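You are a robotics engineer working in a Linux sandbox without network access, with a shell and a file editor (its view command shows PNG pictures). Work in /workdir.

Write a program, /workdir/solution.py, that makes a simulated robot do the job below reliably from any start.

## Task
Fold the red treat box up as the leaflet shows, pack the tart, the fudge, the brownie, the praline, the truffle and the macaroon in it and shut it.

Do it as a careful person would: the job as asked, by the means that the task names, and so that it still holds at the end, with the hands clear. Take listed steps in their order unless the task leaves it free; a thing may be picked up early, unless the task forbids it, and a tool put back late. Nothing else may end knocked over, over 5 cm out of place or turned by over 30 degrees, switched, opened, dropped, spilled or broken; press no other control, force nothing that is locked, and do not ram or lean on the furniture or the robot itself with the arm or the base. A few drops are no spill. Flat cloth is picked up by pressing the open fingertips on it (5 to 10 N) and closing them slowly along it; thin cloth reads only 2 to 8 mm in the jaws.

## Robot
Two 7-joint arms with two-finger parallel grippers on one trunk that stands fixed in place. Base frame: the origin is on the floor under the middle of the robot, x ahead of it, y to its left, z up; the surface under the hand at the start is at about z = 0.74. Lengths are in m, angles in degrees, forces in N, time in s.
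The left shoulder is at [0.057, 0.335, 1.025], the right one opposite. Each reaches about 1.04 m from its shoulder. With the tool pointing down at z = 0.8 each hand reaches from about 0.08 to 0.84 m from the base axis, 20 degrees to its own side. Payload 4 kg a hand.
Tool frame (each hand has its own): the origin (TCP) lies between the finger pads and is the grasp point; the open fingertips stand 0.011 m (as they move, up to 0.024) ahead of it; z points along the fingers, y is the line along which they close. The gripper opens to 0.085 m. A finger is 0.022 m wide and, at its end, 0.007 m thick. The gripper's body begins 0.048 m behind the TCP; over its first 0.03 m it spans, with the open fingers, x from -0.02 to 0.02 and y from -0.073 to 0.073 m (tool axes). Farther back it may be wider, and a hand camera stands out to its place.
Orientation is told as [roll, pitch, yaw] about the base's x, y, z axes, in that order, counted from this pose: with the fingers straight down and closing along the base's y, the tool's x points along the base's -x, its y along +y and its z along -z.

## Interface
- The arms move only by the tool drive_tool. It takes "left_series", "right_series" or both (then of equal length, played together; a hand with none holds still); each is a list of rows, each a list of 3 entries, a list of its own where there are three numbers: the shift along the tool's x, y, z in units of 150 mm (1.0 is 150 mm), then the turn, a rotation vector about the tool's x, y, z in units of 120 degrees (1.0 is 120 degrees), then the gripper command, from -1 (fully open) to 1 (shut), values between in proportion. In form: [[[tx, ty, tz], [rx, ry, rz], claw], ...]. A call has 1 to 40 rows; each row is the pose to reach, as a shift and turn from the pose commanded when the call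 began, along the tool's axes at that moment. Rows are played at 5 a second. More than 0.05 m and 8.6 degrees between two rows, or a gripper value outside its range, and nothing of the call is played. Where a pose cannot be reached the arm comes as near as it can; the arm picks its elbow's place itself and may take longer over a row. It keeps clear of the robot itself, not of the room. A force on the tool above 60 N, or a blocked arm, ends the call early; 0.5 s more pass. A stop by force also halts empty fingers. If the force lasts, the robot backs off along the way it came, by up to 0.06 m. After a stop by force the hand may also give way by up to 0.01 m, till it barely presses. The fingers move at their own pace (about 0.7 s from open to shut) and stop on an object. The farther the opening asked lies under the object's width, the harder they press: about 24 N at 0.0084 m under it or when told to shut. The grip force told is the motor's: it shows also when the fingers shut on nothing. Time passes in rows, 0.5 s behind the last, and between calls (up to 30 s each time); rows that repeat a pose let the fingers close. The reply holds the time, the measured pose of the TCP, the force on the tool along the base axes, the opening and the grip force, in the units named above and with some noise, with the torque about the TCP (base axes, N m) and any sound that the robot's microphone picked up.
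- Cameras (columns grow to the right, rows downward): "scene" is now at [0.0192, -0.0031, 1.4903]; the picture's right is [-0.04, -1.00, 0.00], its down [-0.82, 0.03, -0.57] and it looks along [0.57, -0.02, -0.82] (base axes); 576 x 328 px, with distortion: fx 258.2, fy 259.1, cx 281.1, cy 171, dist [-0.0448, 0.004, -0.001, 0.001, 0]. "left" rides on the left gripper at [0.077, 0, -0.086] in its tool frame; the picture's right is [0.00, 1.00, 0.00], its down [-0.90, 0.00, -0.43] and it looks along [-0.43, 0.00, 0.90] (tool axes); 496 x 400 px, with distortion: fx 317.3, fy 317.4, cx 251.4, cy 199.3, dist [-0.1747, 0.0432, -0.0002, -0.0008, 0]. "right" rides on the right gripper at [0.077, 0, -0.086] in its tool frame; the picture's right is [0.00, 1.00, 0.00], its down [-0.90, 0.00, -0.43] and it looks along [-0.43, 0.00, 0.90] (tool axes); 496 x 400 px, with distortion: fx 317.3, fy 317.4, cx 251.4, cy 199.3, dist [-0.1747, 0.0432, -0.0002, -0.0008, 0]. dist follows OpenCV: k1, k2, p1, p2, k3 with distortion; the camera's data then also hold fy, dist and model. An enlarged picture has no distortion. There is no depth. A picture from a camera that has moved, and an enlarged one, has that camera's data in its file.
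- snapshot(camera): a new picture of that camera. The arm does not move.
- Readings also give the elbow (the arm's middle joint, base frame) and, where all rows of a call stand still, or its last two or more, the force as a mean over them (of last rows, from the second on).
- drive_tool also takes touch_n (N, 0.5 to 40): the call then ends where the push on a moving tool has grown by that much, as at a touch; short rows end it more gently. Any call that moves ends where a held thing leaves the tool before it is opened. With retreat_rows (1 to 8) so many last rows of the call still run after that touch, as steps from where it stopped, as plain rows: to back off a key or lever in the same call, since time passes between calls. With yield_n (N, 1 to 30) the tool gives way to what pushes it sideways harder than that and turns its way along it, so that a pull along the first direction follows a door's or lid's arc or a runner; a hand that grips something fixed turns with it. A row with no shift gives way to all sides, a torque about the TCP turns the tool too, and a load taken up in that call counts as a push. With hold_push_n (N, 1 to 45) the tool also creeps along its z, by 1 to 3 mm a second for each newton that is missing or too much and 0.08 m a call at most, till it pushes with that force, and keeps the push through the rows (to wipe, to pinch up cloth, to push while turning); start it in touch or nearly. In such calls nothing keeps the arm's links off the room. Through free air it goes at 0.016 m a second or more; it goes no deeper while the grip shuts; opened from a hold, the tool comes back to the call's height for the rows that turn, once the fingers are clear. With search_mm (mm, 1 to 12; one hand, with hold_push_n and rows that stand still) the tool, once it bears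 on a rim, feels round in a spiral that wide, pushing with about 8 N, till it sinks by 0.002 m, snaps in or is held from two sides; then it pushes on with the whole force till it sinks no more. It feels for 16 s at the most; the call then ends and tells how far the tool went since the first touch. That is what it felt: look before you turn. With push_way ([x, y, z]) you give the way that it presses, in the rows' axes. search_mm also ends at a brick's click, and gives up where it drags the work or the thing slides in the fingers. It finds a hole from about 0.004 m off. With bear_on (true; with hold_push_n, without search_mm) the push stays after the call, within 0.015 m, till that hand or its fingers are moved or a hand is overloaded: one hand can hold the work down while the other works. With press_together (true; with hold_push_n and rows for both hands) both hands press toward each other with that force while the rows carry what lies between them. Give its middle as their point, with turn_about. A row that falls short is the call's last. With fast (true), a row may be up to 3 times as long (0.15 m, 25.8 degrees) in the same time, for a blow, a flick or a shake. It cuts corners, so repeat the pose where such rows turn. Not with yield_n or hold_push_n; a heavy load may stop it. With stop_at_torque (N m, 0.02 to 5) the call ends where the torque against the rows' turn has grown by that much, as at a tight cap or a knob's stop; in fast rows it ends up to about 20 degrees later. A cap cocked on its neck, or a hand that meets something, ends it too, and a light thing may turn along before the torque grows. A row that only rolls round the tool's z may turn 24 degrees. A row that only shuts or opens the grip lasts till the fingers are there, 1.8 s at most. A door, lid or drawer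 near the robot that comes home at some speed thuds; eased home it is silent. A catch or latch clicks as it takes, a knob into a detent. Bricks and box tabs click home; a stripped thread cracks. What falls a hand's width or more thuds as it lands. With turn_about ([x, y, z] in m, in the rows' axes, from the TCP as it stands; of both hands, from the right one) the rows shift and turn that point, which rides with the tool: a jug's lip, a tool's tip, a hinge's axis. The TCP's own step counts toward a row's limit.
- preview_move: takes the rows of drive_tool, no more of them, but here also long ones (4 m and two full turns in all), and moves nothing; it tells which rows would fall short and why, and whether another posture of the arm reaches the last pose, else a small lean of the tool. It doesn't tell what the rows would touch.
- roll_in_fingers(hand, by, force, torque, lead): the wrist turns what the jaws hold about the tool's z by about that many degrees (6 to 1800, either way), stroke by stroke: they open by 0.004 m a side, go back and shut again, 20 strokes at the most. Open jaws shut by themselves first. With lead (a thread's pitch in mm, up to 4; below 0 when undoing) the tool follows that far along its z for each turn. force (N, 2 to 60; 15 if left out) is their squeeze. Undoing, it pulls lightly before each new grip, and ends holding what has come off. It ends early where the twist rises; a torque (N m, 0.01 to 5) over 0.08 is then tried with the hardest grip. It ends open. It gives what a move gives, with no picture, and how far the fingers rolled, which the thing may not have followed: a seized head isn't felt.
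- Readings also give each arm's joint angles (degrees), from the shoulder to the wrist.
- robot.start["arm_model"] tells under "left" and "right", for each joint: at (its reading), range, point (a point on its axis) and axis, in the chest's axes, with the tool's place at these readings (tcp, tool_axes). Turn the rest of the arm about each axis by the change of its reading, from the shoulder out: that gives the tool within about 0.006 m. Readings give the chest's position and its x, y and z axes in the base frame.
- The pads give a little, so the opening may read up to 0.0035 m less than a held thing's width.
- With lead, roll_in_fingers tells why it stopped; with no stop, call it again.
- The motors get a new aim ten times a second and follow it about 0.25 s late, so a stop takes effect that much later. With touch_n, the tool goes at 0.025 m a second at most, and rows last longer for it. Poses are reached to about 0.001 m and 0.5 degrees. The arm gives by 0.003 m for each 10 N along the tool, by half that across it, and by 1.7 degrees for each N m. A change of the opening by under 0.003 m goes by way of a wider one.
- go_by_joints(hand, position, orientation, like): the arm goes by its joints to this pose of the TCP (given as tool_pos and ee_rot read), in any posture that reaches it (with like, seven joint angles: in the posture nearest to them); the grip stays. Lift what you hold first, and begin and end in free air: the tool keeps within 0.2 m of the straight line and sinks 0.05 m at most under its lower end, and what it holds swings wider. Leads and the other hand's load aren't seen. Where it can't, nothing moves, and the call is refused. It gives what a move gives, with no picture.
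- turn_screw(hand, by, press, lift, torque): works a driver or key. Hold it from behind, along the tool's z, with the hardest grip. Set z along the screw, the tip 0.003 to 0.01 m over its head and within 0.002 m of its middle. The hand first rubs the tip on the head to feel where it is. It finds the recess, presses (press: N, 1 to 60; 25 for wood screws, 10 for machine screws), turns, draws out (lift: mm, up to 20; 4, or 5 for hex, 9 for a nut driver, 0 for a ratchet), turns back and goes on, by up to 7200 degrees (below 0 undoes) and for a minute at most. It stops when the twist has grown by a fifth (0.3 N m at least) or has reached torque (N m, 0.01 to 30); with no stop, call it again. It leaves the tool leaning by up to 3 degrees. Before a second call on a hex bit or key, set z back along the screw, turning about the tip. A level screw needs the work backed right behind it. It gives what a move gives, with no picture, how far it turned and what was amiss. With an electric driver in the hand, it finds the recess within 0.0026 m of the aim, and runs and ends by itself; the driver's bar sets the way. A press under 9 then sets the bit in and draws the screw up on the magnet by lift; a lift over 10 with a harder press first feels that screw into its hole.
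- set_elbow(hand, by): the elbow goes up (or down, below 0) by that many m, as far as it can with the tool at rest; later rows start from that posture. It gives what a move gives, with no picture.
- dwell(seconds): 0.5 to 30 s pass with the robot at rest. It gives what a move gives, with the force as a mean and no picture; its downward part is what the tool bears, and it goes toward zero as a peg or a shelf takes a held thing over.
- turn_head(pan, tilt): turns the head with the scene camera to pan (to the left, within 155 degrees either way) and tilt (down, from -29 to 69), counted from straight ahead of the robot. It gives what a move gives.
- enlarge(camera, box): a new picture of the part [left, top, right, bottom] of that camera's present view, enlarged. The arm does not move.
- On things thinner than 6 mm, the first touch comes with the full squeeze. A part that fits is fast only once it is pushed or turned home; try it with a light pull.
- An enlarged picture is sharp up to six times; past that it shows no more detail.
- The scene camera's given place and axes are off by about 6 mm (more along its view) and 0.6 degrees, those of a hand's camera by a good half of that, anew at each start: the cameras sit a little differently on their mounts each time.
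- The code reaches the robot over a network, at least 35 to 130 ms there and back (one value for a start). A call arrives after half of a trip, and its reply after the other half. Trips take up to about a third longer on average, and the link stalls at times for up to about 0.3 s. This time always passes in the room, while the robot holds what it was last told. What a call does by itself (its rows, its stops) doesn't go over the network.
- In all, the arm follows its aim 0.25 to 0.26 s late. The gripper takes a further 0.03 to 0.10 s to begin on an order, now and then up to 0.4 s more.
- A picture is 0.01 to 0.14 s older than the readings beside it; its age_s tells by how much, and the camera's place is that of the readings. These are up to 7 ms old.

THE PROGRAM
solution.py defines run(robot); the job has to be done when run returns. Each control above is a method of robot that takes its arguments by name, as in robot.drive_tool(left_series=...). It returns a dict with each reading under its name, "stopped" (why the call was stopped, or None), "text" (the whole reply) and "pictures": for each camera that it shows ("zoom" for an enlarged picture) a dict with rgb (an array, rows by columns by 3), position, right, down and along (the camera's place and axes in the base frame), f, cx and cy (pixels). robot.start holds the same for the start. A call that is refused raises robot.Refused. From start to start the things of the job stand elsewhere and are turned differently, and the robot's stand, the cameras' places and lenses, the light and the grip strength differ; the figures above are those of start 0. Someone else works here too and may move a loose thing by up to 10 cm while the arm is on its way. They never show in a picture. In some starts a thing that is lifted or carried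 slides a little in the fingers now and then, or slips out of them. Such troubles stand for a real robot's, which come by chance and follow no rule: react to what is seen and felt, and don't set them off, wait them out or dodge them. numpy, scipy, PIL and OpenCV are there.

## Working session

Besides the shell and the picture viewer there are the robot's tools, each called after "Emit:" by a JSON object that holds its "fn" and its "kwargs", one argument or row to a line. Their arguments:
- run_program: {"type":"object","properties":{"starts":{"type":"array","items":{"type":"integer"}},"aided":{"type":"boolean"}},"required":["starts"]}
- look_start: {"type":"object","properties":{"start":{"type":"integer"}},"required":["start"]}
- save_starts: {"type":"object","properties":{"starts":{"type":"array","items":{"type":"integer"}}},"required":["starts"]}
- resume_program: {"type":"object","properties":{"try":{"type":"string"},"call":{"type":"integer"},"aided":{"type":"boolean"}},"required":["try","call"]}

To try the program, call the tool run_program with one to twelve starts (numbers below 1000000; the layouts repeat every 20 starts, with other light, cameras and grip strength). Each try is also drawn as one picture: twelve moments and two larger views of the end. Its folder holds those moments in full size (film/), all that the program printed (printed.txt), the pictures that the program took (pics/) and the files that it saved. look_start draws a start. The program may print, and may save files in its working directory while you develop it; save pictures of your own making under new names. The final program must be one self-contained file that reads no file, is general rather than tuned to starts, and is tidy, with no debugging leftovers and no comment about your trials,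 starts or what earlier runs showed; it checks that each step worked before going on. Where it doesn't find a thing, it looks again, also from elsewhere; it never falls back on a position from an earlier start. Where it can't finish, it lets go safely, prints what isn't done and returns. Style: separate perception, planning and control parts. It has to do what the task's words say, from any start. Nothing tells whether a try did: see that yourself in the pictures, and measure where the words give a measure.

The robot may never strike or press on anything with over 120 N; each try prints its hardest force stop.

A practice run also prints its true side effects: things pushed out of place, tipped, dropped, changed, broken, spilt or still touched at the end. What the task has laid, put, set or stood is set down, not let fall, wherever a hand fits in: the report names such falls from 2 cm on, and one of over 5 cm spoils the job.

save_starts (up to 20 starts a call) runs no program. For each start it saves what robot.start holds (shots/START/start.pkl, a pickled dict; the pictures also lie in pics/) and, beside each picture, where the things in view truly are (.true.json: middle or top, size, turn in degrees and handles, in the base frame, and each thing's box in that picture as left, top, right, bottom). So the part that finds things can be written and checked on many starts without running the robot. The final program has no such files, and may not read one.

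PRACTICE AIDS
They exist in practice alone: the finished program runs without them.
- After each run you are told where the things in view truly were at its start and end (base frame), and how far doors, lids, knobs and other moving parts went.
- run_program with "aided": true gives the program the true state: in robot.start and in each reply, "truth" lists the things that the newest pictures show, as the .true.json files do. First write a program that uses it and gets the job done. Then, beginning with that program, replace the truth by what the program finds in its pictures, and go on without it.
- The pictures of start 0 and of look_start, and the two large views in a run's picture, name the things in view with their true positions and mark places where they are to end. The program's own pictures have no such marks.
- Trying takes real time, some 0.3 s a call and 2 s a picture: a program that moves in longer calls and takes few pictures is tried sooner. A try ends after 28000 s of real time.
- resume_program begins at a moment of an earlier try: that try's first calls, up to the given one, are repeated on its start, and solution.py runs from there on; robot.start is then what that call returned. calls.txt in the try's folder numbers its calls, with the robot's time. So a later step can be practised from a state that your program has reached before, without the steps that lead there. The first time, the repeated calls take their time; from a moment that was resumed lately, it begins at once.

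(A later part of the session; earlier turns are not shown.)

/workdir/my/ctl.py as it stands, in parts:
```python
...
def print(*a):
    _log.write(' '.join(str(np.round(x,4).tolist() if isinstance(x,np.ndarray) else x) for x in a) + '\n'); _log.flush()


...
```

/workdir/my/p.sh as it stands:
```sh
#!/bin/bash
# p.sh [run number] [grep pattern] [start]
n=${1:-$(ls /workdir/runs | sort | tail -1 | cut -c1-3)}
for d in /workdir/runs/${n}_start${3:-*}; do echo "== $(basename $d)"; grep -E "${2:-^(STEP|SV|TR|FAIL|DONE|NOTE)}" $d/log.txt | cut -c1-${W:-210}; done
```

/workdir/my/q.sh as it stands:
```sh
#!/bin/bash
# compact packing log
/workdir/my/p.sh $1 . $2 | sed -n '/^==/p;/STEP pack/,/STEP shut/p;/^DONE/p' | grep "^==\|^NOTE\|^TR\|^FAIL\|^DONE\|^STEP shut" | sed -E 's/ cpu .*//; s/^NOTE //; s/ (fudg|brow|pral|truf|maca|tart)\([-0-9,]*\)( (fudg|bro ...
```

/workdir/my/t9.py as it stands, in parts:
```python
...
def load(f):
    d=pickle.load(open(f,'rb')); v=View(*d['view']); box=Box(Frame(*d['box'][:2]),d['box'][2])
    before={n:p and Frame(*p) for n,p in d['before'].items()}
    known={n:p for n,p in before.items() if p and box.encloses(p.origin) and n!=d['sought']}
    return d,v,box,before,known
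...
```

```bash
cd /workdir; sed -n '/STEP fold_front/,/SV20/p' runs/058_start24/log.txt | cut -c1-230
```

```text
STEP fold_front #113 t167 at 532,-170,740 -0.5 J 31,41,-25,91,12,42,-56 -23,51,-33,102,9,32,-8
  press #114 t169 L(-123,68,89)F(0,-0,1) R(-1,-57,3)F(1,-5,32) | fbe=83 ffe=82 fs=89 nbe=82 nfe=83 ns=89 box(1,-0,-1)
  press #115 t170 L(-123,68,89)F(0,-0,1) R(-1,-57,3)F(-1,-6,32) | fbe=83 ffe=82 fs=89 nbe=82 nfe=83 ns=89 box(1,-0,-1)
  bear #116 t171 L(-123,68,89)F(-1,-0,-2) R(-1,-57,3)F(-1,-5,33) | fbe=83 ffe=82 fs=89 nbe=82 nfe=83 ns=89 box(1,-0,-1)
  pry #117 t174 L(1,227,4)F(0,0,-1) R(-0,-57,3)F(-0,-5,33) | fbe=83 fs=89 nbe=82 ns=89 box(1,-0,-1)
  touch #118 t176 L(1,227,0)F(-0,1,-0) R(-0,-57,3)F(-1,-6,33) | fbe=83 fs=89 nbe=82 ns=89 box(1,-0,-1) stopped in row 1 (left hand): the force on the tool changed by as much as was asked; the commanded pose now lies on the row's l
  pry #119 t177 L(2,223,-0)F(-5,15,8) R(-0,-57,3)F(-1,-7,33) | fbe=83 fs=89 nbe=82 ns=89 box(1,-0,-1)
  pry #120 t179 L(2,198,47)F(-3,6,4) R(-0,-57,3)F(-1,-6,33) | fbe=83 fs=89 iw=40 nbe=82 ns=89 wt=18 box(1,-0,-1)
  pry #121 t181 L(1,224,40)F(0,1,1) R(-0,-57,3)F(-1,-5,32) | fbe=83 fs=89 iw=15 nbe=82 ns=89 wt=2 box(1,-0,-1)
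SV14 #123 moved(1,-0,-0.3) err(0,0,-0.2) fbe=83 ffe=83? fs=89 fw=0 iw=14 nbe=81 nfe=84 ns=90 wt=0/2 ag 0.81/301 pics 2 cpu 0.8
  raise_front #124 t187 L(0,124,77)F(-0,1,2) R(-1,-57,3)F(-1,-6,33) | fbe=83 ffe=87 fw=68 iw=28 nbe=82 nfe=87 wt=12 box(0,0,-0)
  raise_front #125 t188 L(0,85,66)F(-1,2,4)w42.9g1 R(-1,-56,3)F(-0,-5,34) | fbe=83 ffe=91 fw=90 iw=43 nbe=82 nfe=91 wt=27 box(0,0,-0)
  roll_inner_wall #126 t190 L(1,82,56)F(2,-1,4)w37.5g2 R(-1,-56,3)F(-1,-6,32) | fbe=83 ffe=89 fw=88 iw=51 nbe=82 nfe=89 wt=39 box(0,0,-0)
  roll_inner_wall #127 t191 L(0,87,52)F(0,-1,6)w31.2g2 R(-1,-56,3)F(-0,-5,34) | fbe=83 ffe=89 fw=86 iw=60 nbe=82 nfe=89 wt=43 box(0,0,-0)
  roll_inner_wall #128 t192 L(0,86,50)F(0,0,4)w30.2g1 R(-1,-56,3)F(-0,-5,33) | fbe=83 ffe=90 fw=89 iw=68 nbe=82 nfe=90 wt=38 box(0,0,-0) stopped in row 2 (left hand): the held thing left the tool; the commanded pose is now the mea
  roll_inner_wall #129 t193 L(0,88,47)F(-1,-1,6)w27.0g2 R(-1,-56,3)F(-0,-6,33) | fbe=83 ffe=89 fw=88 iw=76 nbe=82 nfe=89 wt=43 box(0,0,-0)
  roll_inner_wall #130 t194 L(0,89,41)F(-0,-1,7)w23.6g6 R(-1,-56,3)F(0,-5,33) | fbe=83 ffe=89 fw=88 iw=90 nbe=82 nfe=89 wt=48 box(0,1,-0)
  roll_inner_wall #131 t195 L(0,88,42)F(-1,2,4)w26.3g6 R(-1,-56,3)F(0,-5,32) | fbe=83 ffe=89 fw=86 iw=98 nbe=82 nfe=89 wt=34 box(0,1,-0) stopped in row 2 (left hand): the held thing left the tool; the commanded pose is now the mea
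  roll_inner_wall #132 t196 L(1,87,36)F(-1,-0,2)w27.0g6 R(-1,-56,3)F(0,-5,32) | fbe=83 ffe=89 fw=88 iw=100 nbe=82 nfe=89 wt=40 box(0,1,-0) stopped in row 2 (left hand): the held thing left the tool; the commanded pose is now the m
  roll_inner_wall #133 t198 L(-1,82,15)F(1,-2,1)w34.8g2 R(-1,-56,3)F(0,-5,33) | fbe=83 ffe=90 fw=89 iw=108 nbe=82 nfe=90 wt=41 box(0,1,-0)
  roll_inner_wall #134 t199 L(-1,85,11)F(-3,-1,2)w27.0g2 R(-2,-56,3)F(-1,-5,32) | fbe=83 ffe=90 fw=90 iw=120 nbe=82 nfe=90 wt=38 box(0,1,-0)
  roll_inner_wall #135 t200 L(0,94,8)F(-3,4,-4)w10.3g18 R(-1,-56,3)F(-0,-5,33) | fbe=83 ffe=90 fw=91 iw=124 nbe=82 nfe=90 wt=54 box(0,1,-0)
  press_tabs_home #136 t203 L(2,93,23)F(-0,6,-6)w11.7g7 R(-1,-56,3)F(-0,-5,34) | fbe=83 ffe=90 fw=90 iw=121 nbe=82 nfe=90 wt=55 box(1,1,-0)
  press_tabs_home #137 t205 L(1,94,11)F(-1,1,29)w9.9g6 R(-1,-56,3)F(1,-5,31) | fbe=83 ffe=90 fw=90 iw=117 nbe=82 nfe=90 wt=62 box(1,1,-0)
  press_tabs_home #138 t207 L(1,94,10)F(1,1,39)w10.5g5 R(-1,-56,3)F(0,-5,30) | fbe=83 ffe=90 fw=90 iw=109 nbe=82 nfe=90 wt=69 box(1,1,-0)
  press_tabs_home #139 t209 L(1,94,10)F(-1,3,48)w10.5g5 R(-1,-56,3)F(1,-4,31) | fbe=83 ffe=90 fw=90 iw=109 nbe=82 nfe=90 wt=70 box(1,1,-0)
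  press_tabs_home #140 t211 L(0,94,10)F(1,1,44)w10.5g6 R(-1,-56,3)F(-0,-4,33) | fbe=83 ffe=90 fw=90 iw=109 nbe=82 nfe=90 wt=70 box(1,1,-0)
  press_tabs_home #141 t213 L(0,94,9)F(-1,2,48)w10.5g5 R(-1,-56,3)F(1,-4,32) | fbe=83 ffe=90 fw=90 iw=109 nbe=82 nfe=90 wt=70 box(1,1,-0)
  press_tabs_home #142 t215 L(0,94,9)F(-0,1,46)w10.5g6 R(-1,-56,3)F(1,-3,31) | fbe=83 ffe=90 fw=90 iw=109 nbe=82 nfe=90 wt=70 box(1,1,-0)
  press #143 t216 L(1,94,10)F(-4,4,6)w10.5g6 R(-1,-56,3)F(-0,-4,32) | fbe=83 ffe=90 fw=90 iw=110 nbe=82 nfe=90 wt=69 box(1,1,-0)
  press #144 t218 L(1,94,11)F(-2,0,3)w9.5g2 R(-1,-56,3)F(0,-6,32) | fbe=83 ffe=90 fw=90 iw=111 nbe=82 nfe=90 wt=69 box(1,1,-0)
  press #145 t219 L(1,94,11)F(2,-1,0)w9.5g2 R(-1,-56,3)F(0,-4,33) | fbe=83 ffe=90 fw=90 iw=111 nbe=82 nfe=90 wt=69 box(1,1,-0)
FAIL try Failure("the inner wall's tabs do not click home") press_tabs_home:1462 <- fold_front:1490 J 79,57,35,100,32,10,-92 -22,51,-33,102,9,32,-8
  withdraw #146 t221 L(1,95,13)F(2,0,3)w29.6g0 R(-1,-56,3)F(0,-5,33) | fbe=83 ffe=90 fw=90 iw=106 nbe=82 nfe=90 wt=62 box(1,1,-0)
  withdraw #147 t223 L(-25,94,268)F(0,0,-0)w29.3g0 R(-1,-55,3)F(1,-4,34) | fbe=83 ffe=86 fs=88 iw=70 nbe=82 nfe=86 ns=88 box(0,1,-0)
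  withdraw #148 t225 L(-140,458,272)F(-0,0,1) R(-1,-55,3)F(-1,-5,34) | fbe=83 ffe=86 fs=88 iw=70 nbe=82 nfe=86 ns=88 box(0,1,-0)
  press #149 t227 L(-139,458,272)F(1,-1,-2) R(-0,-53,7)F(-0,1,0) | fbe=83 ffe=86 fs=88 iw=70 nbe=82 nfe=86 ns=88 box(0,1,-0)
  withdraw #150 t229 L(-139,458,272)F(0,-0,0) R(-2,-69,270)F(0,-0,1) | fbe=83 ffe=86 fs=88 iw=70 nbe=82 nfe=86 ns=88 box(0,1,-0)
  withdraw #151 t231 L(-139,458,272)F(-1,-0,-0) R(-167,-385,271)F(-0,-1,0) | iw=70 nbe=82 wt=40 box(0,1,-0)
  travel #152 t234 L(82,159,278)F(-0,-1,0)w85.1g0 R(-166,-385,270)F(0,-0,-1) | ffe=86 fs=88 fw=52 iw=70 nfe=86 wt=40 box(0,1,-0)
SV15 #155 moved(-0,1,-0.1) err(0,-0,-0.1) fbe=82? ffe=83/86 fs=88 fw=61/52 iw=15/70 nbe=81? nfe=84 ns=89? wt=1/40 ag 0.61/525 pics 2 cpu 1.2
  hold #156 t239 L(82,158,278)F(-0,0,0)w85.1g0 R(2,-51,88)F(-0,-0,0) | fbe=83 ffe=86 fs=88 iw=70 nbe=82 nfe=86 ns=88 box(0,-0,-0)
SV16 #158 moved(0,0,-0.0) err(0,-0,-0.0) fbe=83 ffe=83/86 fs=89 fw=57? iw=22/70 nbe=81 nfe=85 ns=89 wt=7? ag 0.66/397 pics 2 cpu 0.7
  hold #159 t241 L(82,158,278)F(-0,-0,-0)w85.1g0 R(-2,-59,4)F(-1,0,0) | fbe=83 ffe=86 fs=88 iw=70 nbe=82 nfe=86 ns=88 box(0,-0,-0)
SV17 #160 moved(0,-0,-0.0) err(-0,-0,-0.0) fbe=83 ffe=83/86 fs=88 fw=53? iw=25/70 nbe=81 nfe=86 ns=88 wt=10? ag 0.73/291 pics 1 cpu 0.4
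  press #161 t243 L(81,159,278)F(-0,1,-1)w85.1g0 R(-1,-59,3)F(4,-0,26) | fbe=83 ffe=86 fs=88 iw=70 nbe=82 nfe=86 ns=88 box(-0,-0,-0)
  press #162 t244 L(81,159,278)F(0,-0,0)w85.1g0 R(-1,-59,3)F(-1,-1,38) | fbe=83 ffe=86 fs=88 iw=70 nbe=82 nfe=86 ns=88 box(-0,-0,-0)
  press #163 t246 L(81,159,278)F(0,0,-0)w85.1g0 R(-2,-59,3)F(-0,-1,32) | fbe=83 ffe=86 fs=88 iw=70 nbe=82 nfe=86 ns=88 box(-0,-0,-0)
  bear #164 t246 L(81,159,278)F(0,0,0)w85.1g0 R(-2,-59,3)F(-0,-1,31) | fbe=83 ffe=86 fs=88 iw=70 nbe=82 nfe=86 ns=88 box(-0,-0,-0)
  raise_front_again #165 t249 L(-2,122,41)F(0,0,0)w60.0g0 R(-1,-59,3)F(-1,-1,32) | fbe=83 ffe=86 fw=50 iw=76 nbe=82 nfe=86 wt=42 box(-0,-0,-0)
  raise_front_again #166 t251 L(0,77,63)F(0,2,2)w60.5g1 R(-1,-59,3)F(-2,-1,33) | fbe=83 ffe=89 fw=84 iw=70 nbe=82 nfe=89 wt=40 box(-0,-0,-0)
  roll_inner_wall #167 t252 L(-1,85,56)F(-1,2,0)w36.9g1 R(-1,-59,3)F(-1,0,32) | fbe=82 ffe=89 fw=85 iw=70 nbe=82 nfe=89 wt=40 box(-0,-0,-0)
  roll_inner_wall #168 t253 L(1,87,51)F(1,2,0)w30.7g0 R(-1,-59,3)F(-1,-1,32) | fbe=82 ffe=89 fw=85 iw=70 nbe=82 nfe=89 wt=40 box(-0,-0,-0)
  roll_inner_wall #169 t254 L(-0,87,46)F(0,1,2)w26.8g1 R(-1,-59,3)F(-1,-0,33) | fbe=82 ffe=89 fw=87 iw=79 nbe=82 nfe=89 wt=44 box(-0,-0,-0)
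  roll_inner_wall #170 t256 L(-1,89,40)F(2,0,0)w23.1g2 R(-1,-59,3)F(-1,-2,32) | fbe=82 ffe=89 fw=87 iw=92 nbe=82 nfe=89 wt=47 box(-0,-0,-0) stopped in row 2 (left hand): the held thing left the tool; the commanded pose is now the 
  roll_inner_wall #171 t257 L(-1,89,40)F(-2,1,2)w23.7g1 R(-1,-59,3)F(-1,-2,32) | fbe=82 ffe=89 fw=86 iw=92 nbe=82 nfe=89 wt=47 box(-0,-0,-0)
  roll_inner_wall #172 t258 L(3,88,35)F(-2,1,3)w23.4g1 R(-1,-59,3)F(-1,-1,34) | fbe=82 ffe=89 fw=88 iw=96 nbe=82 nfe=89 wt=52 box(-0,-0,-0)
  roll_inner_wall #173 t259 L(-1,83,14)F(1,1,1)w35.0g4 R(-1,-59,3)F(-1,-1,33) | fbe=82 ffe=89 fw=88 iw=100 nbe=82 nfe=89 wt=50 box(-0,-0,-0)
  roll_inner_wall #174 t260 L(-1,85,10)F(0,2,-0)w26.9g4 R(-1,-59,3)F(-1,-1,32) | fbe=82 ffe=90 fw=89 iw=112 nbe=82 nfe=90 wt=47 box(-0,-0,-0)
  roll_inner_wall #175 t262 L(-1,94,7)F(-1,5,-0)w9.3g20 R(-1,-59,3)F(-2,-0,33) | fbe=82 ffe=90 fw=90 iw=120 nbe=82 nfe=90 wt=59 box(-0,-0,-0)
  press_tabs_home #176 t265 L(1,92,24)F(-1,5,-4)w10.4g4 R(-1,-59,3)F(-1,-2,32) | fbe=82 ffe=90 fw=90 iw=119 nbe=82 nfe=90 wt=58 box(1,0,-0)
  press_tabs_home #177 t266 L(-1,93,13)F(-0,1,-1)w9.0g4 R(-1,-59,3)F(-0,-2,32) | fbe=82 ffe=90 fw=90 iw=115 nbe=82 nfe=90 wt=64 box(1,0,-0) stopped in row 5 (left hand): the held thing left the tool; the commanded pose is now the 
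  press_tabs_home #178 t268 L(-1,93,10)F(-3,1,40)w10.1g5 R(-1,-59,3)F(-0,-1,31) | fbe=82 ffe=90 fw=90 iw=97 nbe=82 nfe=90 wt=83 box(1,0,-0) heard: click, click
  press #179 t270 L(-1,93,10)F(-3,-1,3)w9.7g4 R(-1,-59,3)F(-1,-2,31) | fbe=82 ffe=90 fw=90 iw=97 nbe=82 nfe=90 wt=83 box(1,0,-0)
  press #180 t271 L(-1,93,10)F(-1,-0,3)w9.7g3 R(-1,-59,3)F(-1,-2,33) | fbe=82 ffe=90 fw=90 iw=97 nbe=82 nfe=90 wt=83 box(1,0,-0)
  slide_tray #181 t272 L(-0,93,10)F(-1,1,2)w9.7g19 R(-1,-59,3)F(-1,-2,32) | fbe=82 ffe=90 fw=90 iw=97 nbe=82 nfe=90 wt=83 box(1,0,-0)
  press #182 t274 L(0,93,10)F(-1,-0,3)w9.7g20 R(-1,-59,5)F(-0,-0,-1) | fbe=82 ffe=90 fw=90 iw=97 nbe=82 nfe=90 wt=83 box(2,0,-0)
  let_go #183 t275 L(1,93,10)F(0,1,3)w9.7g20 R(0,-61,92)F(0,-0,0) | fbe=82 ffe=90 fw=90 iw=97 nbe=82 nfe=90 ns=89 wt=83 box(2,0,-0)
SV18 #184 moved(1,-0,-0.0) err(1,0,0.0) fbe=82 ffe=90 fs=88? fw=90 iw=98 nbe=81 nfe=90 ns=90 wt=82 ag 0.89/138 pics 1 cpu 0.3
  slide_tray #185 t277 L(-1,203,10)F(2,-2,3)w9.7g19 R(-1,-61,92)F(0,-0,0) | ffe=90 fw=90 iw=97 nfe=90 ns=89 wt=83 box(-0,110,0)
  slide_tray #186 t278 L(-1,95,13)F(1,0,-0)w30.3g0 R(-1,-171,92)F(-1,0,-0) | ffe=90 fw=90 iw=97 nfe=90 ns=89 wt=82 box(-0,1,0)
  slide_tray #187 t280 L(-1,94,93)F(-0,1,-1)w30.3g0 R(-100,-339,98)F(-1,1,1) | ffe=90 fw=90 iw=97 nfe=90 ns=89 wt=82 box(-0,1,0)
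  slide_tray #188 t285 L(6,80,97)F(-1,1,0)w30.3g0 R(-99,-339,98)F(0,0,1) | ffe=90 fs=89 fw=90 iw=97 nfe=90 ns=89 wt=82 box(-0,1,0)
STEP fold_wings #188 t285 at 536,-59,740 -1.0 J 69,39,30,118,-71,-10,25 -30,27,-26,114,17,42,-8
  hold #189 t287 L(-2,-189,75)F(-1,-0,-0) R(-99,-339,98)F(0,-0,-0) | fbe=82 nbe=82 ns=89 box(-0,1,0)
FAIL try Failure('the left hand did not get where it was sent') hold:1186 <- fold_wings:1494 J 28,60,-41,66,-143,-40,111 -30,27,-26,114,17,43,-8
  withdraw #190 t289 L(-9,-170,271)F(-1,0,0) R(-99,-339,98)F(-0,0,-0) | fbe=82 nbe=82 ns=89 box(-0,1,0)
  withdraw #191 t292 L(-143,348,270)F(0,-0,1) R(-99,-339,98)F(-0,1,-1) | fbe=82 nbe=82 ns=89 box(-0,1,0)
  withdraw #192 t293 L(-142,347,270)F(-0,-1,0) R(-101,-336,271)F(-0,-1,0) | nbe=82 nfe=90 wt=82 box(-0,1,0)
  withdraw #193 t295 L(-142,347,270)F(-0,-0,-1) R(-168,-497,271)F(0,0,1) | ffe=90 fw=90 iw=97 nfe=90 wt=82 box(-0,1,0)
  travel #194 t298 L(81,160,279)F(-0,-1,-1)w85.4g0 R(-167,-497,271)F(-0,0,0) | fbe=82 ffe=90 fs=89 fw=90 iw=97 nfe=90 ns=89 wt=82 box(-0,1,0)
SV19 #197 moved(-1,0,0.3) err(0,1,-0.3) fbe=82 ffe=90 fs=89 fwg=80? flap=58? fw=90 iw=98 nbe=82? nfe=90 ns=89 nwg=-1? wt=82 ag 0.78/431 pics 2 cpu 2.0
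  hold #198 t304 L(-0,-201,90)F(-0,0,-0) R(-169,-497,271)F(0,-1,1) | fbe=82 nbe=82 ns=89 box(0,1,-0)
SV20 #200 moved(0,0,-0.2) err(0,1,-0.0) fbe=83 ffe=90? fs=89? fwg=80/0 flap=57/0 fw=91? iw=98? nbe=81 nfe=90? ns=89 wt=82? ag 0.60/343 pics 2 cpu 0.7
```

```bash
cd /workdir; my/q.sh 058 26 | head -70; sed -n '/STEP shut/,$p' runs/058_start25/log.txt | cut -c1-200
```

```text
== 058_start26
TR28 #238 scene tart=True err ... true(-37,360,9) tilt 0
TR30 #241 left tart=True err ... true(-37,360,9) tilt 0
pick tart left cost 0 span 47 pitch 0 yaw 0 gap 18 at (416,243) slot (-53,24,0)
drop tart at -48,144,76 tilt -0
TR31 #249 left tart=False err  true(-48,123,9) tilt 0
TR32 #253 scene tart=True err ... true(-48,123,9) tilt 0
TR34 #256 left tart=True err tart(0,7) true(-48,123,9) tilt 0
pick tart left cost 2 span 48 pitch 0 yaw -90 gap 17 at (407,14) slot (-53,24,0)
TR36 #265 left tart=True err tart(-1,-1) true(-45,23,12) tilt 0
TR38 #268 left fudge=True err fudg(0,-2,0) true(52,429,9) tilt 0
pick fudge left cost 4 span 34 pitch 0 yaw 51 gap 131 at (506,311) slot (-53,-35,0)
TR40 #277 left fudge=True err fudg(-1,-1,2) true(-54,-36,12) tilt 0
TR42 #280 left brownie=True err ... true(-103,195,9) tilt 0
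pick brownie left cost 1 span 42 pitch 0 yaw -15 gap 24 at (351,76) slot (0,27,0)
drop brownie at 0,27,51 tilt 0
TR43 #288 left brownie=True err brow(-1,-2,-2) true(0,22,12) tilt 0
TR45 #291 left praline=True err pral(-1,-1) true(-37,274,8) tilt 0
pick praline left cost 0 span 47 pitch 0 yaw 0 gap 62 at (416,156) slot (53,24,0)
drop praline at 28,92,76 tilt 20
TR46 #299 left praline=True err pral(-2,1) true(41,53,11) tilt 180
TR48 #302 left praline=True err pral(-1,-3) true(41,52,11) tilt 180
pick praline left cost 13 span 48 pitch 30 yaw 50 gap 3 at (496,-67) slot (53,24,0)
TR50 #311 left praline=True err pral(-2,-0) true(56,25,11) tilt 180
TR52 #314 left truffle=True err ... true(158,194,13) tilt 0
pick truffle left cost 0 span 32 pitch 0 yaw 0 gap 45 at (613,77) slot (53,-35,0)
TR54 #320 left truffle=True err ... true(158,194,13) tilt 0
pick truffle left cost 0 span 32 pitch 0 yaw 0 gap 45 at (613,76) slot (53,-35,0)
TR56 #329 left truffle=True err truf(-3,-2) true(52,-34,16) tilt 0
TR58 #332 left macaroon=True err maca(2,-2) true(67,231,12) tilt 0
pick macaroon left cost 9 span 40 pitch 0 yaw 0 gap 78 at (524,113) slot (0,-54,0)
drop macaroon at 17,17,76 tilt 31
TR59 #340 left macaroon=True err maca(-4,-4) true(72,-10,19) tilt 121
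TR61 #343 left macaroon=True err maca(-4,-4) true(72,-10,19) tilt 121
pick macaroon left cost 16 span 41 pitch 0 yaw 80 gap 5 at (524,-130) slot (0,-46,0)
TR63 #349 left macaroon=True err maca(-4,-4) true(72,-10,19) tilt 121
pick macaroon left cost 16 span 41 pitch 0 yaw 80 gap 5 at (524,-130) slot (0,-46,0)
FAIL try Failure('the box is not to be seen') locate:688 <- survey:710 <- survey:1828 <- survey:1160 <- carry_in:1635 <- _dropping
TR66 #374 scene macaroon=True err maca(5,-4) true(71,-10,17) tilt 139
TR68 #377 left macaroon=True err maca(-2,-5) true(70,-11,17) tilt 139
pick macaroon left cost 14 span 41 pitch 0 yaw 70 gap 6 at (523,-123) slot (0,-46,0)
TR70 #383 left macaroon=True err maca(-0,-5) true(70,-11,17) tilt 140
pick macaroon left cost 15 span 41 pitch 0 yaw 70 gap 6 at (523,-122) slot (0,-46,0)
FAIL try Failure('the box is not to be seen') locate:688 <- survey:710 <- survey:1828 <- survey:1160 <- carry_in:1635 <- _dropping
TR73 #408 scene macaroon=True err maca(7,-1) true(68,-14,16) tilt 149
TR75 #411 left macaroon=False err  true(68,-14,16) tilt 149
TR76 #413 left macaroon=True err maca(-4,-1) true(68,-14,16) tilt 149
TR78 #416 left tart=True err tart(-0,-2) true(-49,29,12) tilt 0
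TR79 #416 left fudge=True err fudg(-0,-3,1) true(-62,-14,12) tilt 0
TR80 #416 left brownie=True err brow(-1,-2,-2) true(3,28,12) tilt 0
TR81 #416 left praline=True err pral(-1,-1) true(61,30,11) tilt 180
TR82 #416 left truffle=True err truf(-2,-0) true(53,-52,16) tilt 0
TR83 #416 left macaroon=True err maca(-1,-6) true(68,-14,16) tilt 149
STEP shut_lid #417 t680 at 464,-81,740 -20.2 J 35,44,-22,71,17,67,-57 -68,14,-40,96,9,73,27
DONE t722 at 464,-80,740 -20.1
STEP shut_lid #381 t594 at 497,-93,740 -0.1 J 24,57,-53,60,43,81,-68 -50,53,-21,84,-13,67,-49
SV78 #382 moved(-0,-0,0.0) err(-1,-0,0.1) bw=37? fbe=84 ffe=90 fs=89 fwg=90? flap=77? fw=90 iw=98/100 lid=10? nbe=87 nfe=94? ns=90 nwg=89? wt=82/79 ag 0.86/313 pics 1 cpu 1.5
  bring_lid_in #383 t598 L(-0,105,39)F(1,-1,1) R(-6,-384,60)F(-0,0,0) | ffe=90 fs=89 flap=75 fw=90 iw=100 lid=8 ns=90 wt=79 box(-1,-0,0)
  get_behind_lid #384 t599 L(-0,105,39)F(0,0,0) R(0,-390,61)F(-0,0,-0) | ffe=90 fs=89 flap=75 fw=90 iw=100 lid=8 ns=90 wt=79 box(-1,-0,0)
  swing_lid_over #385 t602 L(-0,105,39)F(0,-1,1) R(1,-66,139)F(1,0,1) | ffe=90 fwg=90 flap=75 fw=90 iw=101 lid=24 nwg=89 wt=79 box(-1,1,0)
  swing_lid_over #386 t606 L(-1,105,39)F(1,0,-1) R(-0,-52,79)F(1,-0,4) | bw=90 fbe=90 ffe=90 flap=75 fw=90 iw=101 lid=66 wt=78 box(-1,1,0)
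  bring_lid_in #387 t608 L(0,85,68)F(-1,1,-1) R(-0,-53,80)F(0,-2,6) | bw=90 fbe=90 ffe=90 flap=102 fw=90 iw=101 lid=64 wt=78 box(-1,1,0)
  bring_lid_in #388 t610 L(0,85,67)F(-0,2,-2) R(1,-50,73)F(-2,-5,13) | bw=90 fbe=90 ffe=90 flap=117 fw=90 iw=101 lid=75 wt=78 box(-1,1,0)
  bring_lid_in #389 t611 L(-1,160,80)F(0,1,0) R(0,-49,68)F(1,-2,3) | bw=90 fbe=90 flap=95 fw=90 iw=101 lid=83 nbe=90 wt=78 box(-1,1,0)
  bring_lid_in #390 t612 L(-1,159,80)F(-1,-0,-1) R(-0,-46,64)F(1,-2,2) | bw=90 fbe=90 flap=91 fw=90 iw=101 lid=90 nbe=90 wt=78 box(-1,2,0)
  shut_lid #391 t615 L(-1,159,80)F(-0,0,0) R(-0,-46,62)F(-0,-2,10) | bw=90 fbe=90 flap=89 fw=90 iw=101 lid=92 nbe=90 wt=78 box(-1,2,0)
  shut_lid #392 t623 L(-1,159,80)F(1,-0,-0) R(-0,-45,62)F(0,-1,10) | bw=90 fbe=90 flap=89 fw=90 iw=101 lid=92 nbe=90 wt=78 box(-1,2,0)
  press #393 t625 L(-1,159,80)F(-1,0,0) R(1,-44,64)F(0,1,-1) | bw=89 fbe=90 flap=88 fw=90 iw=101 lid=92 nbe=90 wt=78 box(-1,2,0)
  let_go #394 t626 L(-1,159,80)F(-0,0,0) R(1,-44,90)F(-0,0,-0) | bw=88 fbe=90 flap=88 fw=90 iw=101 lid=91 nbe=90 wt=78 box(-1,2,0)
  shut_lid #395 t627 L(-24,213,138)F(0,1,-0) R(-19,-105,116)F(-1,0,-1) | bw=88 fbe=90 fw=90 lid=91 nbe=90 ns=90 nwg=89 wt=78 box(-1,2,0) the left upper arm leant on something, up to 15 N stops so far:
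FAIL try Blocked('stopped in row 5 (left hand): the arm was blocked; the commanded pose is now the measured one') shut_lid:1748 J -29,50,-74,104,41,52,-56 -25,37,-29,105,-19,48,-63
  withdraw #396 t628 L(-30,210,158)F(-1,1,1) R(-20,-104,116)F(-0,0,-0) | bw=88 fbe=90 fwg=90 lid=91 nbe=90 ns=90 nwg=89 wt=78 box(-1,2,0) the left upper arm leant on something, up to 36 N hardest pres
  withdraw #397 t630 L(-29,210,157)F(-0,-1,0) R(-19,-126,272)F(-0,-0,-0) | bw=88 ffe=90 flap=88 fw=90 iw=101 lid=91 nwg=89 wt=78 box(-1,2,0) the left upper arm leant on something, up to 12 N hardest p
  withdraw #398 t633 L(-29,210,157)F(-1,0,-1) R(-134,-454,268)F(-0,1,0) | ffe=90 flap=88 fw=90 iw=101 lid=91 ns=90 nwg=89 wt=78 box(-1,2,0) the left upper arm leant on something, up to 14 N hardest pr
  travel #399 t635 L(80,161,282)F(1,0,0)w85.3g0 R(-134,-453,269)F(0,0,0) | ffe=90 fs=90 fwg=90 flap=88 fw=90 iw=101 lid=91 wt=78 box(-1,2,0) the left upper arm leant on something, up to 13 N hardest p
SV79 #402 moved(-1,3,-0.1) err(0,-2,0.1) bw=88? fbe=77? ffe=90 fs=90 fwg=89 flap=77/88 fw=92/90 iw=98/101 lid=91 nbe=79? nfe=94? ns=90? nwg=89 wt=82/78 ag 0.82/331 pics 2 cpu 2.7
SV80 #403 moved(1,-2,-0.0) err(-0,0,0.2) bw=89? fbe=79? ffe=90 fs=91 fwg=90 flap=77/88 fw=90 iw=98/101 lid=92 nbe=80? nfe=94? ns=89? nwg=89 wt=82/78 ag 0.93/176 pics 1 cpu 0.5
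  shut_lid #404 t642 L(81,160,282)F(0,-1,-1)w85.3g0 R(0,21,90)F(-0,-1,1) | fs=90 fwg=90 flap=88 fw=90 iw=101 lid=91 nwg=89 wt=78 box(-0,0,0) hardest press of base, trunk or arm so far: 34 N stops so f
  shut_lid #405 t645 L(80,160,282)F(0,0,-1)w85.3g0 R(1,21,60)F(1,1,9) | fs=90 fwg=90 flap=86 fw=90 iw=101 lid=94 nwg=89 wt=78 box(-0,0,0) hardest press of base, trunk or arm so far: 34 N stops so far:
  shut_lid #406 t653 L(80,160,282)F(-0,0,0)w85.3g0 R(1,21,60)F(1,-1,10) | fs=90 fwg=90 flap=86 fw=90 iw=101 lid=94 nwg=89 wt=78 box(-0,0,0) hardest press of base, trunk or arm so far: 34 N stops so fa
  press #407 t656 L(81,160,282)F(1,-1,0)w85.3g0 R(2,21,60)F(1,1,0) | fs=90 fwg=90 flap=86 fw=90 iw=101 lid=94 nwg=89 wt=78 box(-0,0,0) hardest press of base, trunk or arm so far: 34 N stops so far: 2
  let_go #408 t656 L(81,160,282)F(-1,-0,-0)w85.3g0 R(3,21,89)F(0,0,0) | fs=90 fwg=90 flap=86 fw=90 iw=101 lid=94 nwg=89 wt=78 box(-0,0,0) hardest press of base, trunk or arm so far: 34 N stops so far:
  shut_lid #409 t660 L(-91,369,268)F(0,0,0) R(-74,-245,193)F(0,1,0) | bw=88 fbe=90 fs=90 fwg=90 lid=94 nbe=90 ns=90 nwg=89 box(-0,0,0) the left upper arm leant on something, up to 25 N hardest press o
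FAIL try Blocked('stopped in row 10 (left hand): the arm was blocked; the commanded pose is now the measured one') shut_lid:1748 J -50,26,-83,100,27,78,-38 -31,22,-23,101,-6,67,-27
  withdraw #410 t661 L(-91,369,308)F(-1,1,-0) R(-74,-245,193)F(-0,-1,0) | bw=88 fbe=90 fs=90 fwg=90 lid=94 nbe=90 ns=90 nwg=89 box(-0,0,0) hardest press of base, trunk or arm so far: 34 N stops so far
  withdraw #411 t662 L(-98,381,270)F(1,0,1) R(-74,-245,193)F(1,1,0) | bw=88 fbe=90 fs=90 fwg=90 lid=94 nbe=90 ns=90 nwg=89 box(-0,0,0) hardest press of base, trunk or arm so far: 34 N stops so far: 3
  withdraw #412 t662 L(-98,381,270)F(-0,-0,0) R(-70,-257,268)F(0,-0,-0) | bw=88 fbe=90 fwg=90 lid=94 nbe=90 ns=90 nwg=89 wt=78 box(-0,0,0) hardest press of base, trunk or arm so far: 34 N stops so far
  withdraw #413 t665 L(-98,381,270)F(1,1,0) R(-134,-455,273)F(1,-0,-0) | flap=86 fw=90 iw=101 wt=78 box(-0,0,0) hardest press of base, trunk or arm so far: 34 N stops so far: 3
  travel #414 t667 L(82,219,279)F(-1,-0,-0)w85.0g0 R(-134,-455,273)F(-0,-0,-0) | fs=90 fwg=90 flap=86 fw=90 iw=101 lid=94 nwg=89 wt=78 box(-0,0,0) hardest press of base, trunk or arm so far: 34 N stop
SV81 #417 moved(-0,2,0.1) err(0,-2,0.1) bw=87? fbe=77? ffe=90? fs=91 fwg=90 flap=77/86 fw=93/90 iw=98/101 lid=91/94 nbe=78? nfe=94/90 ns=90? nwg=89 wt=82/78 ag 0.86/287 pics 2 cpu 2.7
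SV82 #418 moved(0,-2,-0.0) err(-0,1,0.1) bw=90? fbe=80? ffe=90? fs=91 fwg=90 flap=77/86 fw=90 iw=98/101 lid=90/94 nbe=80? nfe=94/90 ns=89? nwg=89 wt=82/78 ag 0.89/172 pics 1 cpu 0.5
  shut_lid #419 t675 L(82,219,279)F(-1,0,0)w85.0g0 R(3,16,87)F(1,-1,-1) | fs=90 fwg=90 flap=86 fw=90 iw=101 lid=94 nwg=89 wt=78 box(-0,1,0) hardest press of base, trunk or arm so far: 34 N stops so fa
  shut_lid #420 t678 L(82,219,279)F(-0,0,-1)w85.0g0 R(3,16,60)F(-2,-1,10) | fs=90 fwg=90 flap=86 fw=90 iw=101 lid=94 nwg=89 wt=78 box(-0,1,0) hardest press of base, trunk or arm so far: 34 N stops so 
  shut_lid #421 t686 L(82,219,279)F(-0,-0,0)w85.0g0 R(3,17,60)F(-1,-1,10) | fs=90 fwg=90 flap=86 fw=90 iw=101 lid=94 nwg=89 wt=78 box(-0,1,0) hardest press of base, trunk or arm so far: 34 N stops so 
  press #422 t688 L(82,219,279)F(1,-1,0)w85.0g0 R(3,18,60)F(1,0,-0) | fs=90 fwg=90 flap=87 fw=90 iw=101 lid=93 nwg=89 wt=78 box(-0,1,0) hardest press of base, trunk or arm so far: 34 N stops so far: 3
  let_go #423 t689 L(82,219,279)F(-1,-0,-0)w85.0g0 R(3,18,90)F(0,1,-0) | fs=90 fwg=90 flap=87 fw=90 iw=101 lid=93 nwg=89 wt=78 box(-0,1,0) hardest press of base, trunk or arm so far: 34 N stops so far
  shut_lid #424 t693 L(-100,383,270)F(-0,-0,0) R(-137,-457,272)F(-0,0,0) | flap=87 fw=90 iw=101 wt=78 box(-0,1,0) hardest press of base, trunk or arm so far: 34 N stops so far: 3
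  shut_lid #425 t696 L(-100,383,271)F(-0,-0,-0) R(-137,-457,272)F(-1,-0,-0) | flap=87 fw=90 iw=101 wt=78 box(-0,1,0) hardest press of base, trunk or arm so far: 34 N stops so far: 3
SV83 #426 moved(0,-0,0.0) err(-0,1,0.1) bw=90? fbe=90? ffe=90? fs=90? fwg=90? flap=90/87 fw=89 iw=98/101 lid=90? nbe=90? nfe=94? ns=90? nwg=90? wt=82/78 ag 0.93/169 pics 1 cpu 0.5
NOTE red beyond 0.0
STEP END #427 t696 at 496,-93,740 -0.1 J -54,25,-85,101,26,77,-36 -52,10,-19,97,4,72,32
DONE t696 at 496,-93,740 -0.1
```

```bash
cd /workdir; grep -h "leant" runs/058_start25/log.txt | sed 's/.*box(/box(/' | head -4; grep -l "leant" runs/*/log.txt; ls runs/058_start25 runs/058_start25/film; cat runs/058_start25/printed.txt | head -30; grep -n "" runs/058_start25/calls.txt | sed -n 392,400p
```

```text
box(-1,2,0) the left upper arm leant on something, up to 15 N stops so far: 1 stopped in row 5 (left hand): the arm was blocked; the commanded pose is now the measured one
box(-1,2,0) the left upper arm leant on something, up to 36 N hardest press of base, trunk or arm so far: 34 N stops so far: 2 stopped in row 2 (left hand): the arm was blocked (upper arm on something outside); the commanded pose is now the measured one
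box(-1,2,0) the left upper arm leant on something, up to 12 N hardest press of base, trunk or arm so far: 34 N stops so far: 2
box(-1,2,0) the left upper arm leant on something, up to 14 N hardest press of base, trunk or arm so far: 34 N stops so far: 2
runs/040_start15/log.txt
runs/047_start19/log.txt
runs/047_start7/log.txt
runs/050_start14/log.txt
runs/050_start5/log.txt
runs/050_start6/log.txt
runs/058_start25/log.txt
runs/058_start25:
calls.txt
film
film.png
log.txt
pics
printed.txt
solution.py
states.txt
sv01.pkl
sv02.pkl
sv03.pkl
sv04.pkl
sv05.pkl
sv06.pkl
sv07.pkl
sv08.pkl
sv09.pkl
sv10.pkl
sv11.pkl
sv12.pkl
sv13.pkl
sv14.pkl
sv15.pkl
sv16.pkl
sv17.pkl
sv18.pkl
sv19.pkl
sv20.pkl
sv21.pkl
sv22.pkl
sv23.pkl
sv24.pkl
sv25.pkl
sv26.pkl
sv27.pkl
sv29.pkl
sv33.pkl
sv35.pkl
sv37.pkl
sv40.pkl
sv42.pkl
sv44.pkl
sv46.pkl
sv48.pkl
sv50.pkl
sv52.pkl
sv54.pkl
sv57.pkl
sv60.pkl
sv62.pkl
sv64.pkl
sv66.pkl
sv68.pkl
sv71.pkl
sv78.pkl
sv79.pkl
sv80.pkl
sv81.pkl
sv82.pkl
sv83.pkl
tr28.pkl
tr30.pkl
tr31.pkl
tr32.pkl
tr34.pkl
tr36.pkl
tr38.pkl
tr39.pkl
tr41.pkl
tr43.pkl
tr45.pkl
tr47.pkl
tr49.pkl
tr51.pkl
tr53.pkl
tr55.pkl
tr56.pkl
tr58.pkl
tr59.pkl
tr61.pkl
tr63.pkl
tr65.pkl
tr67.pkl
tr69.pkl
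tr70.pkl
tr72.pkl
tr73.pkl
tr74.pkl
tr75.pkl
tr76.pkl
tr77.pkl

runs/058_start25/film:
00_0s.png
01_35s.png
02_55s.png
03_93s.png
04_131s.png
05_188s.png
06_236s.png
07_331s.png
08_421s.png
09_550s.png
10_612s.png
11_697s.png
392:392 623.4 s dwell
393:393 624.8 s drive_tool
394:394 625.8 s drive_tool
395:395 627.2 s drive_tool
396:396 628.3 s drive_tool
397:397 629.9 s drive_tool
398:398 633.2 s drive_tool
399:399 635.1 s drive_tool
400:400 635.2 s snapshot
```

```bash
cd /workdir; grep -H "leant" runs/04*/log.txt runs/05[0-7]*/log.txt | sed -E 's/\| .*box\([-0-9,]*\)//' | cut -c1-330; cat runs/058_start25/printed.txt
```

```text
runs/040_start15/log.txt:  crease #64 t95 L(1,60,5)F(7,-8,33) R(-78,-41,37)F(-4,0,2)  the left wrist leant on something, up to 29 N
runs/040_start15/log.txt:  settle #65 t96 L(1,60,5)F(6,-10,35) R(-77,-41,37)F(-3,1,3)  the right wrist leant on something, up to 25 N
runs/040_start15/log.txt:  settle #66 t96 L(1,60,5)F(6,-9,34) R(-77,-41,37)F(-4,-0,3)  the left wrist leant on something, up to 22 N
runs/040_start15/log.txt:  settle #67 t97 L(1,60,5)F(6,-9,34) R(-77,-41,37)F(-3,-0,3)  the left wrist leant on something, up to 22 N
runs/040_start15/log.txt:  crease #68 t103 L(1,60,5)F(6,-10,35) R(-77,-41,36)F(-2,-0,2)  the right wrist leant on something, up to 22 N
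runs/040_start15/log.txt:  crease #69 t104 L(1,60,5)F(7,-9,35) R(-77,-41,36)F(-3,1,2)  the right wrist leant on something, up to 22 N
runs/047_start19/log.txt:  roll_inner_wall #131 t209 L(1,95,12)F(-7,10,25)w9.8g18 R(-2,-55,3)F(1,-2,30)  the left forearm leant on something, up to 8 N heard: click, click
runs/047_start19/log.txt:  press #132 t211 L(1,95,12)F(1,2,-3)w9.8g18 R(-2,-55,3)F(-0,-2,32)  the left forearm leant on something, up to 10 N
runs/047_start7/log.txt:  roll_inner_wall #127 t195 L(-0,95,13)F(-12,12,38)w9.6g28 R(-4,-56,3)F(0,-3,32)  the left forearm leant on something, up to 30 N heard: click, click
runs/047_start7/log.txt:  press #128 t196 L(-0,95,14)F(3,6,-5)w9.4g28 R(-4,-56,3)F(-2,-3,33)  the left forearm leant on something, up to 26 N
runs/050_start14/log.txt:  withdraw #336 t538 L(-8,222,271)F(-0,0,1) R(1,-68,139)F(0,-0,-1)  the left upper arm leant on something, up to 29 N stops so far: 1 stopped in row 4 (left hand): the arm was blocked (upper arm on something outside); the commanded pose is now the measured one
runs/050_start14/log.txt:  withdraw #337 t540 L(-8,222,271)F(0,-1,-0) R(1,-90,270)F(0,0,0)  the left upper arm leant on something, up to 11 N stops so far: 1
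runs/050_start14/log.txt:  withdraw #338 t543 L(-8,222,271)F(-0,0,-1) R(-103,-413,272)F(-0,-0,0)  the left upper arm leant on something, up to 11 N stops so far: 1
runs/050_start14/log.txt:  look_from #339 t544 L(81,221,279)F(1,0,0)w85.4g0 R(-103,-413,272)F(1,-0,0)  the left upper arm leant on something, up to 10 N stops so far: 1
runs/050_start14/log.txt:  withdraw #349 t562 L(-7,207,270)F(0,1,-1) R(0,-68,139)F(0,-1,-0)  the left upper arm leant on something, up to 27 N stops so far: 2 stopped in row 4 (left hand): the arm was blocked (upper arm on something outside); the commanded pose is now the measured one
runs/050_start14/log.txt:  withdraw #350 t564 L(-7,207,270)F(0,0,0) R(1,-92,271)F(0,1,1)  the left upper arm leant on something, up to 9 N stops so far: 2
runs/050_start14/log.txt:  withdraw #351 t566 L(-7,207,270)F(0,-0,-1) R(-102,-415,269)F(-0,1,-0)  the left upper arm leant on something, up to 10 N stops so far: 2
runs/050_start5/log.txt:  withdraw #358 t581 L(-40,227,269)F(-1,-0,-0) R(1,-68,139)F(0,-2,1)  the left upper arm leant on something, up to 25 N stops so far: 1 stopped in row 5 (left hand): the arm was blocked; the commanded pose is now the measured one
runs/050_start5/log.txt:  withdraw #359 t582 L(-39,226,269)F(-0,-0,-0) R(1,-91,270)F(0,-0,0)  the left upper arm leant on something, up to 5 N stops so far: 1
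runs/050_start5/log.txt:  withdraw #360 t586 L(-39,226,269)F(0,-0,1) R(-108,-460,269)F(0,-0,0)  the left upper arm leant on something, up to 4 N stops so far: 1
runs/050_start6/log.txt:  withdraw #342 t574 L(-40,350,270)F(-0,0,0) R(-1,-68,139)F(-0,-1,0)  the left upper arm leant on something, up to 26 N stops so far: 1 stopped in row 7 (left hand): the arm was blocked; the commanded pose is now the measured one
runs/050_start6/log.txt:  withdraw #344 t578 L(-40,350,270)F(-0,1,-0) R(-96,-429,269)F(-0,-1,0)  the left upper arm leant on something, up to 5 N stops so far: 1
runs/050_start6/log.txt:  withdraw #355 t599 L(-19,226,270)F(0,0,-0) R(-1,-67,139)F(-1,-1,0)  the left upper arm leant on something, up to 23 N stops so far: 2 stopped in row 4 (left hand): the arm was blocked; the commanded pose is now the measured one
runs/050_start6/log.txt:  withdraw #356 t601 L(-19,226,270)F(-0,1,-1) R(-1,-90,269)F(-0,-0,-0)  the left upper arm leant on something, up to 6 N stops so far: 2
runs/050_start6/log.txt:  withdraw #357 t604 L(-19,226,270)F(-0,0,-0) R(-97,-430,269)F(0,-1,-1)  the left upper arm leant on something, up to 7 N stops so far: 2
```

View /workdir/runs/058_start25/film.png

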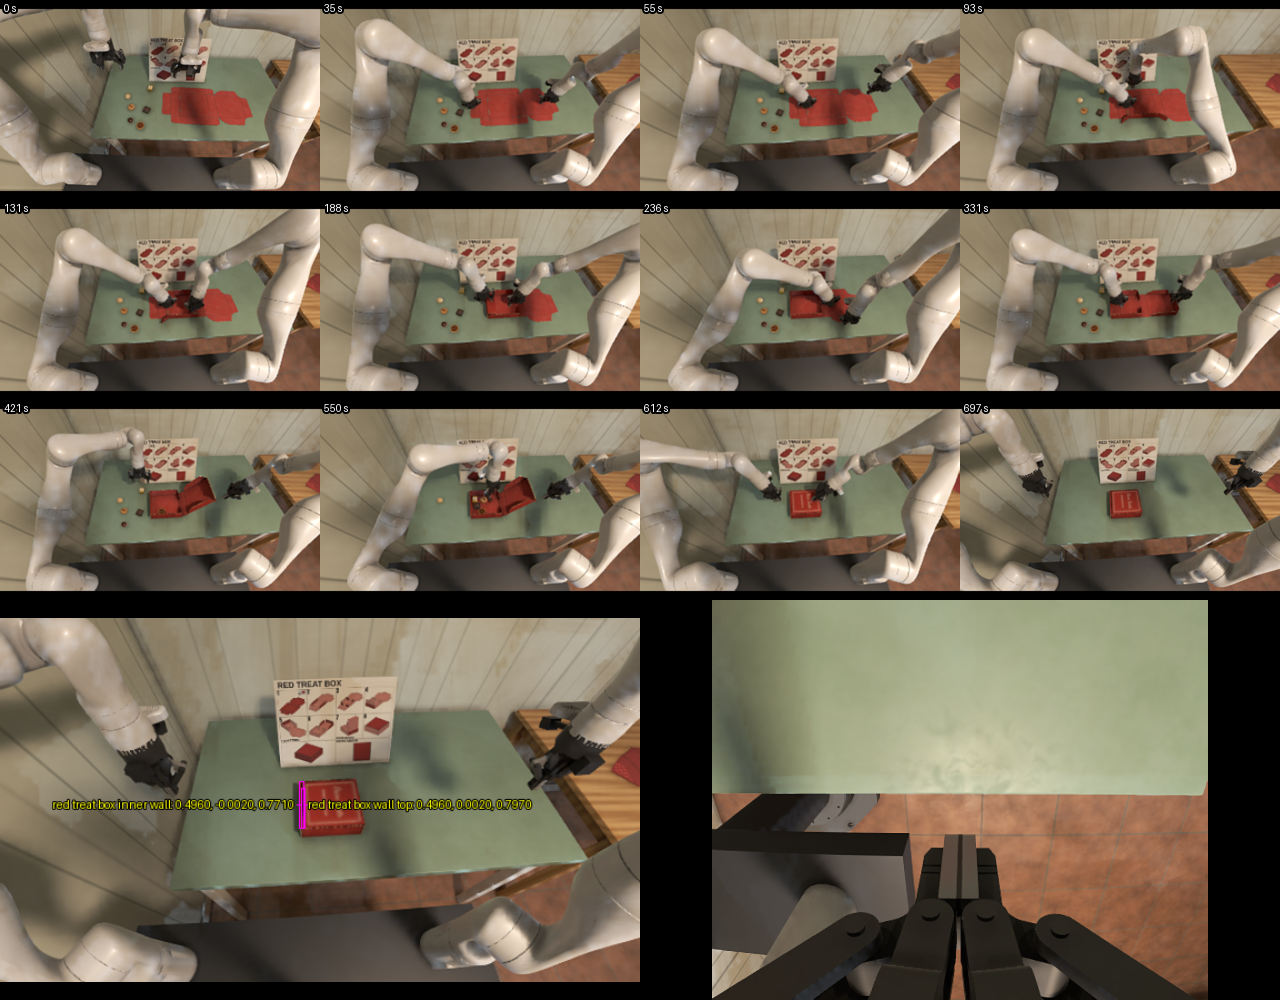

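```bash
cd /workdir; cat > my/fk.py <<'E'
import pickle, numpy as np, cv2, re, sys, glob
def model(start):
    return pickle.load(open(f'/workdir/shots/{start%20}/start.pkl','rb'))
def fk(S, hand, q):
    m = S['arm_model'][hand]; J = m['joints'] if 'joints' in m else m
    R, t = np.eye(3), np.zeros(3); pts = []
    for j, a in zip(J, q):
        p, ax = np.array(j['point']), np.array(j['axis'])
        pts.append(R @ p + t)
        r = cv2.Rodrigues(ax * np.radians(a - j['at']))[0]
        t = t + R @ (p - r @ p); R = R @ r
    pts.append(R @ np.array(m['tcp']) + t)
    return np.array(pts) + S['chest position']
if __name__ == '__main__':
    S = model(0); print(S.keys()); print(S['arm_model']['left'])
    print(fk(S, 'left', S['left_joint angles']).round(3), S['left_elbow'])
E
python3 my/fk.py
```

```text
dict_keys(['stopped', 'text', 'time', 'left_tool_pos', 'left_ee_rot', 'left_force', 'left_wrist_torque', 'left_gripper_width', 'left_grip_force', 'left_joint angles', 'left_elbow', 'right_tool_pos', 'right_ee_rot', 'right_force', 'right_wrist_torque', 'right_gripper_width', 'right_grip_force', 'right_joint angles', 'right_elbow', 'chest position', 'chest axes', 'head pan, tilt', 'pictures', 'arm_model'])
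{'at': [-30.66, 38.98, -70.18, 76.58, 36.32, 88.45, 144.41], 'range': [[-175.0, 175.0], [-126.0, 126.0], [-175.0, 175.0], [2.0, 145.0], [-175.0, 175.0], [-117.0, 117.0], [-175.0, 175.0]], 'point': [[0.06, 0.33, -0.1284], [0.0573, 0.3346, 0.0], [0.1679, 0.4076, 0.1635], [0.2788, 0.4708, 0.3308], [0.4453, 0.3453, 0.329], [0.5313, 0.2835, 0.3261], [0.5312, 0.2834, 0.1586]], 'axis': [[0.0, 0.0, -1.0], [-0.5099, 0.8602, 0.0], [0.5411, 0.3208, 0.7773], [0.4562, 0.6646, -0.5918], [0.8127, -0.582, -0.0271], [0.5822, 0.813, 0.0003], [0.0001, 0.0003, -1.0]], 'slides': [False, False, False, False, False, False, False], 'tcp': [0.5312, 0.2834, 0.0166], 'tool_axes': [[-1.0, 0.0003, -0.0001], [0.0003, 1.0, 0.0003], [0.0001, 0.0003, -1.0]]}Traceback (most recent call last):
  File "/workdir/my/fk.py", line 16, in <module>
    print(fk(S, 'left', S['left_joint angles']).round(3), S['left_elbow'])
          ~~^^^^^^^^^^^^^^^^^^^^^^^^^^^^^^^^^^^
  File "/workdir/my/fk.py", line 8, in fk
    p, ax = np.array(j['point']), np.array(j['axis'])
                     ~^^^^^^^^^
TypeError: string indices must be integers, not 'str'
```

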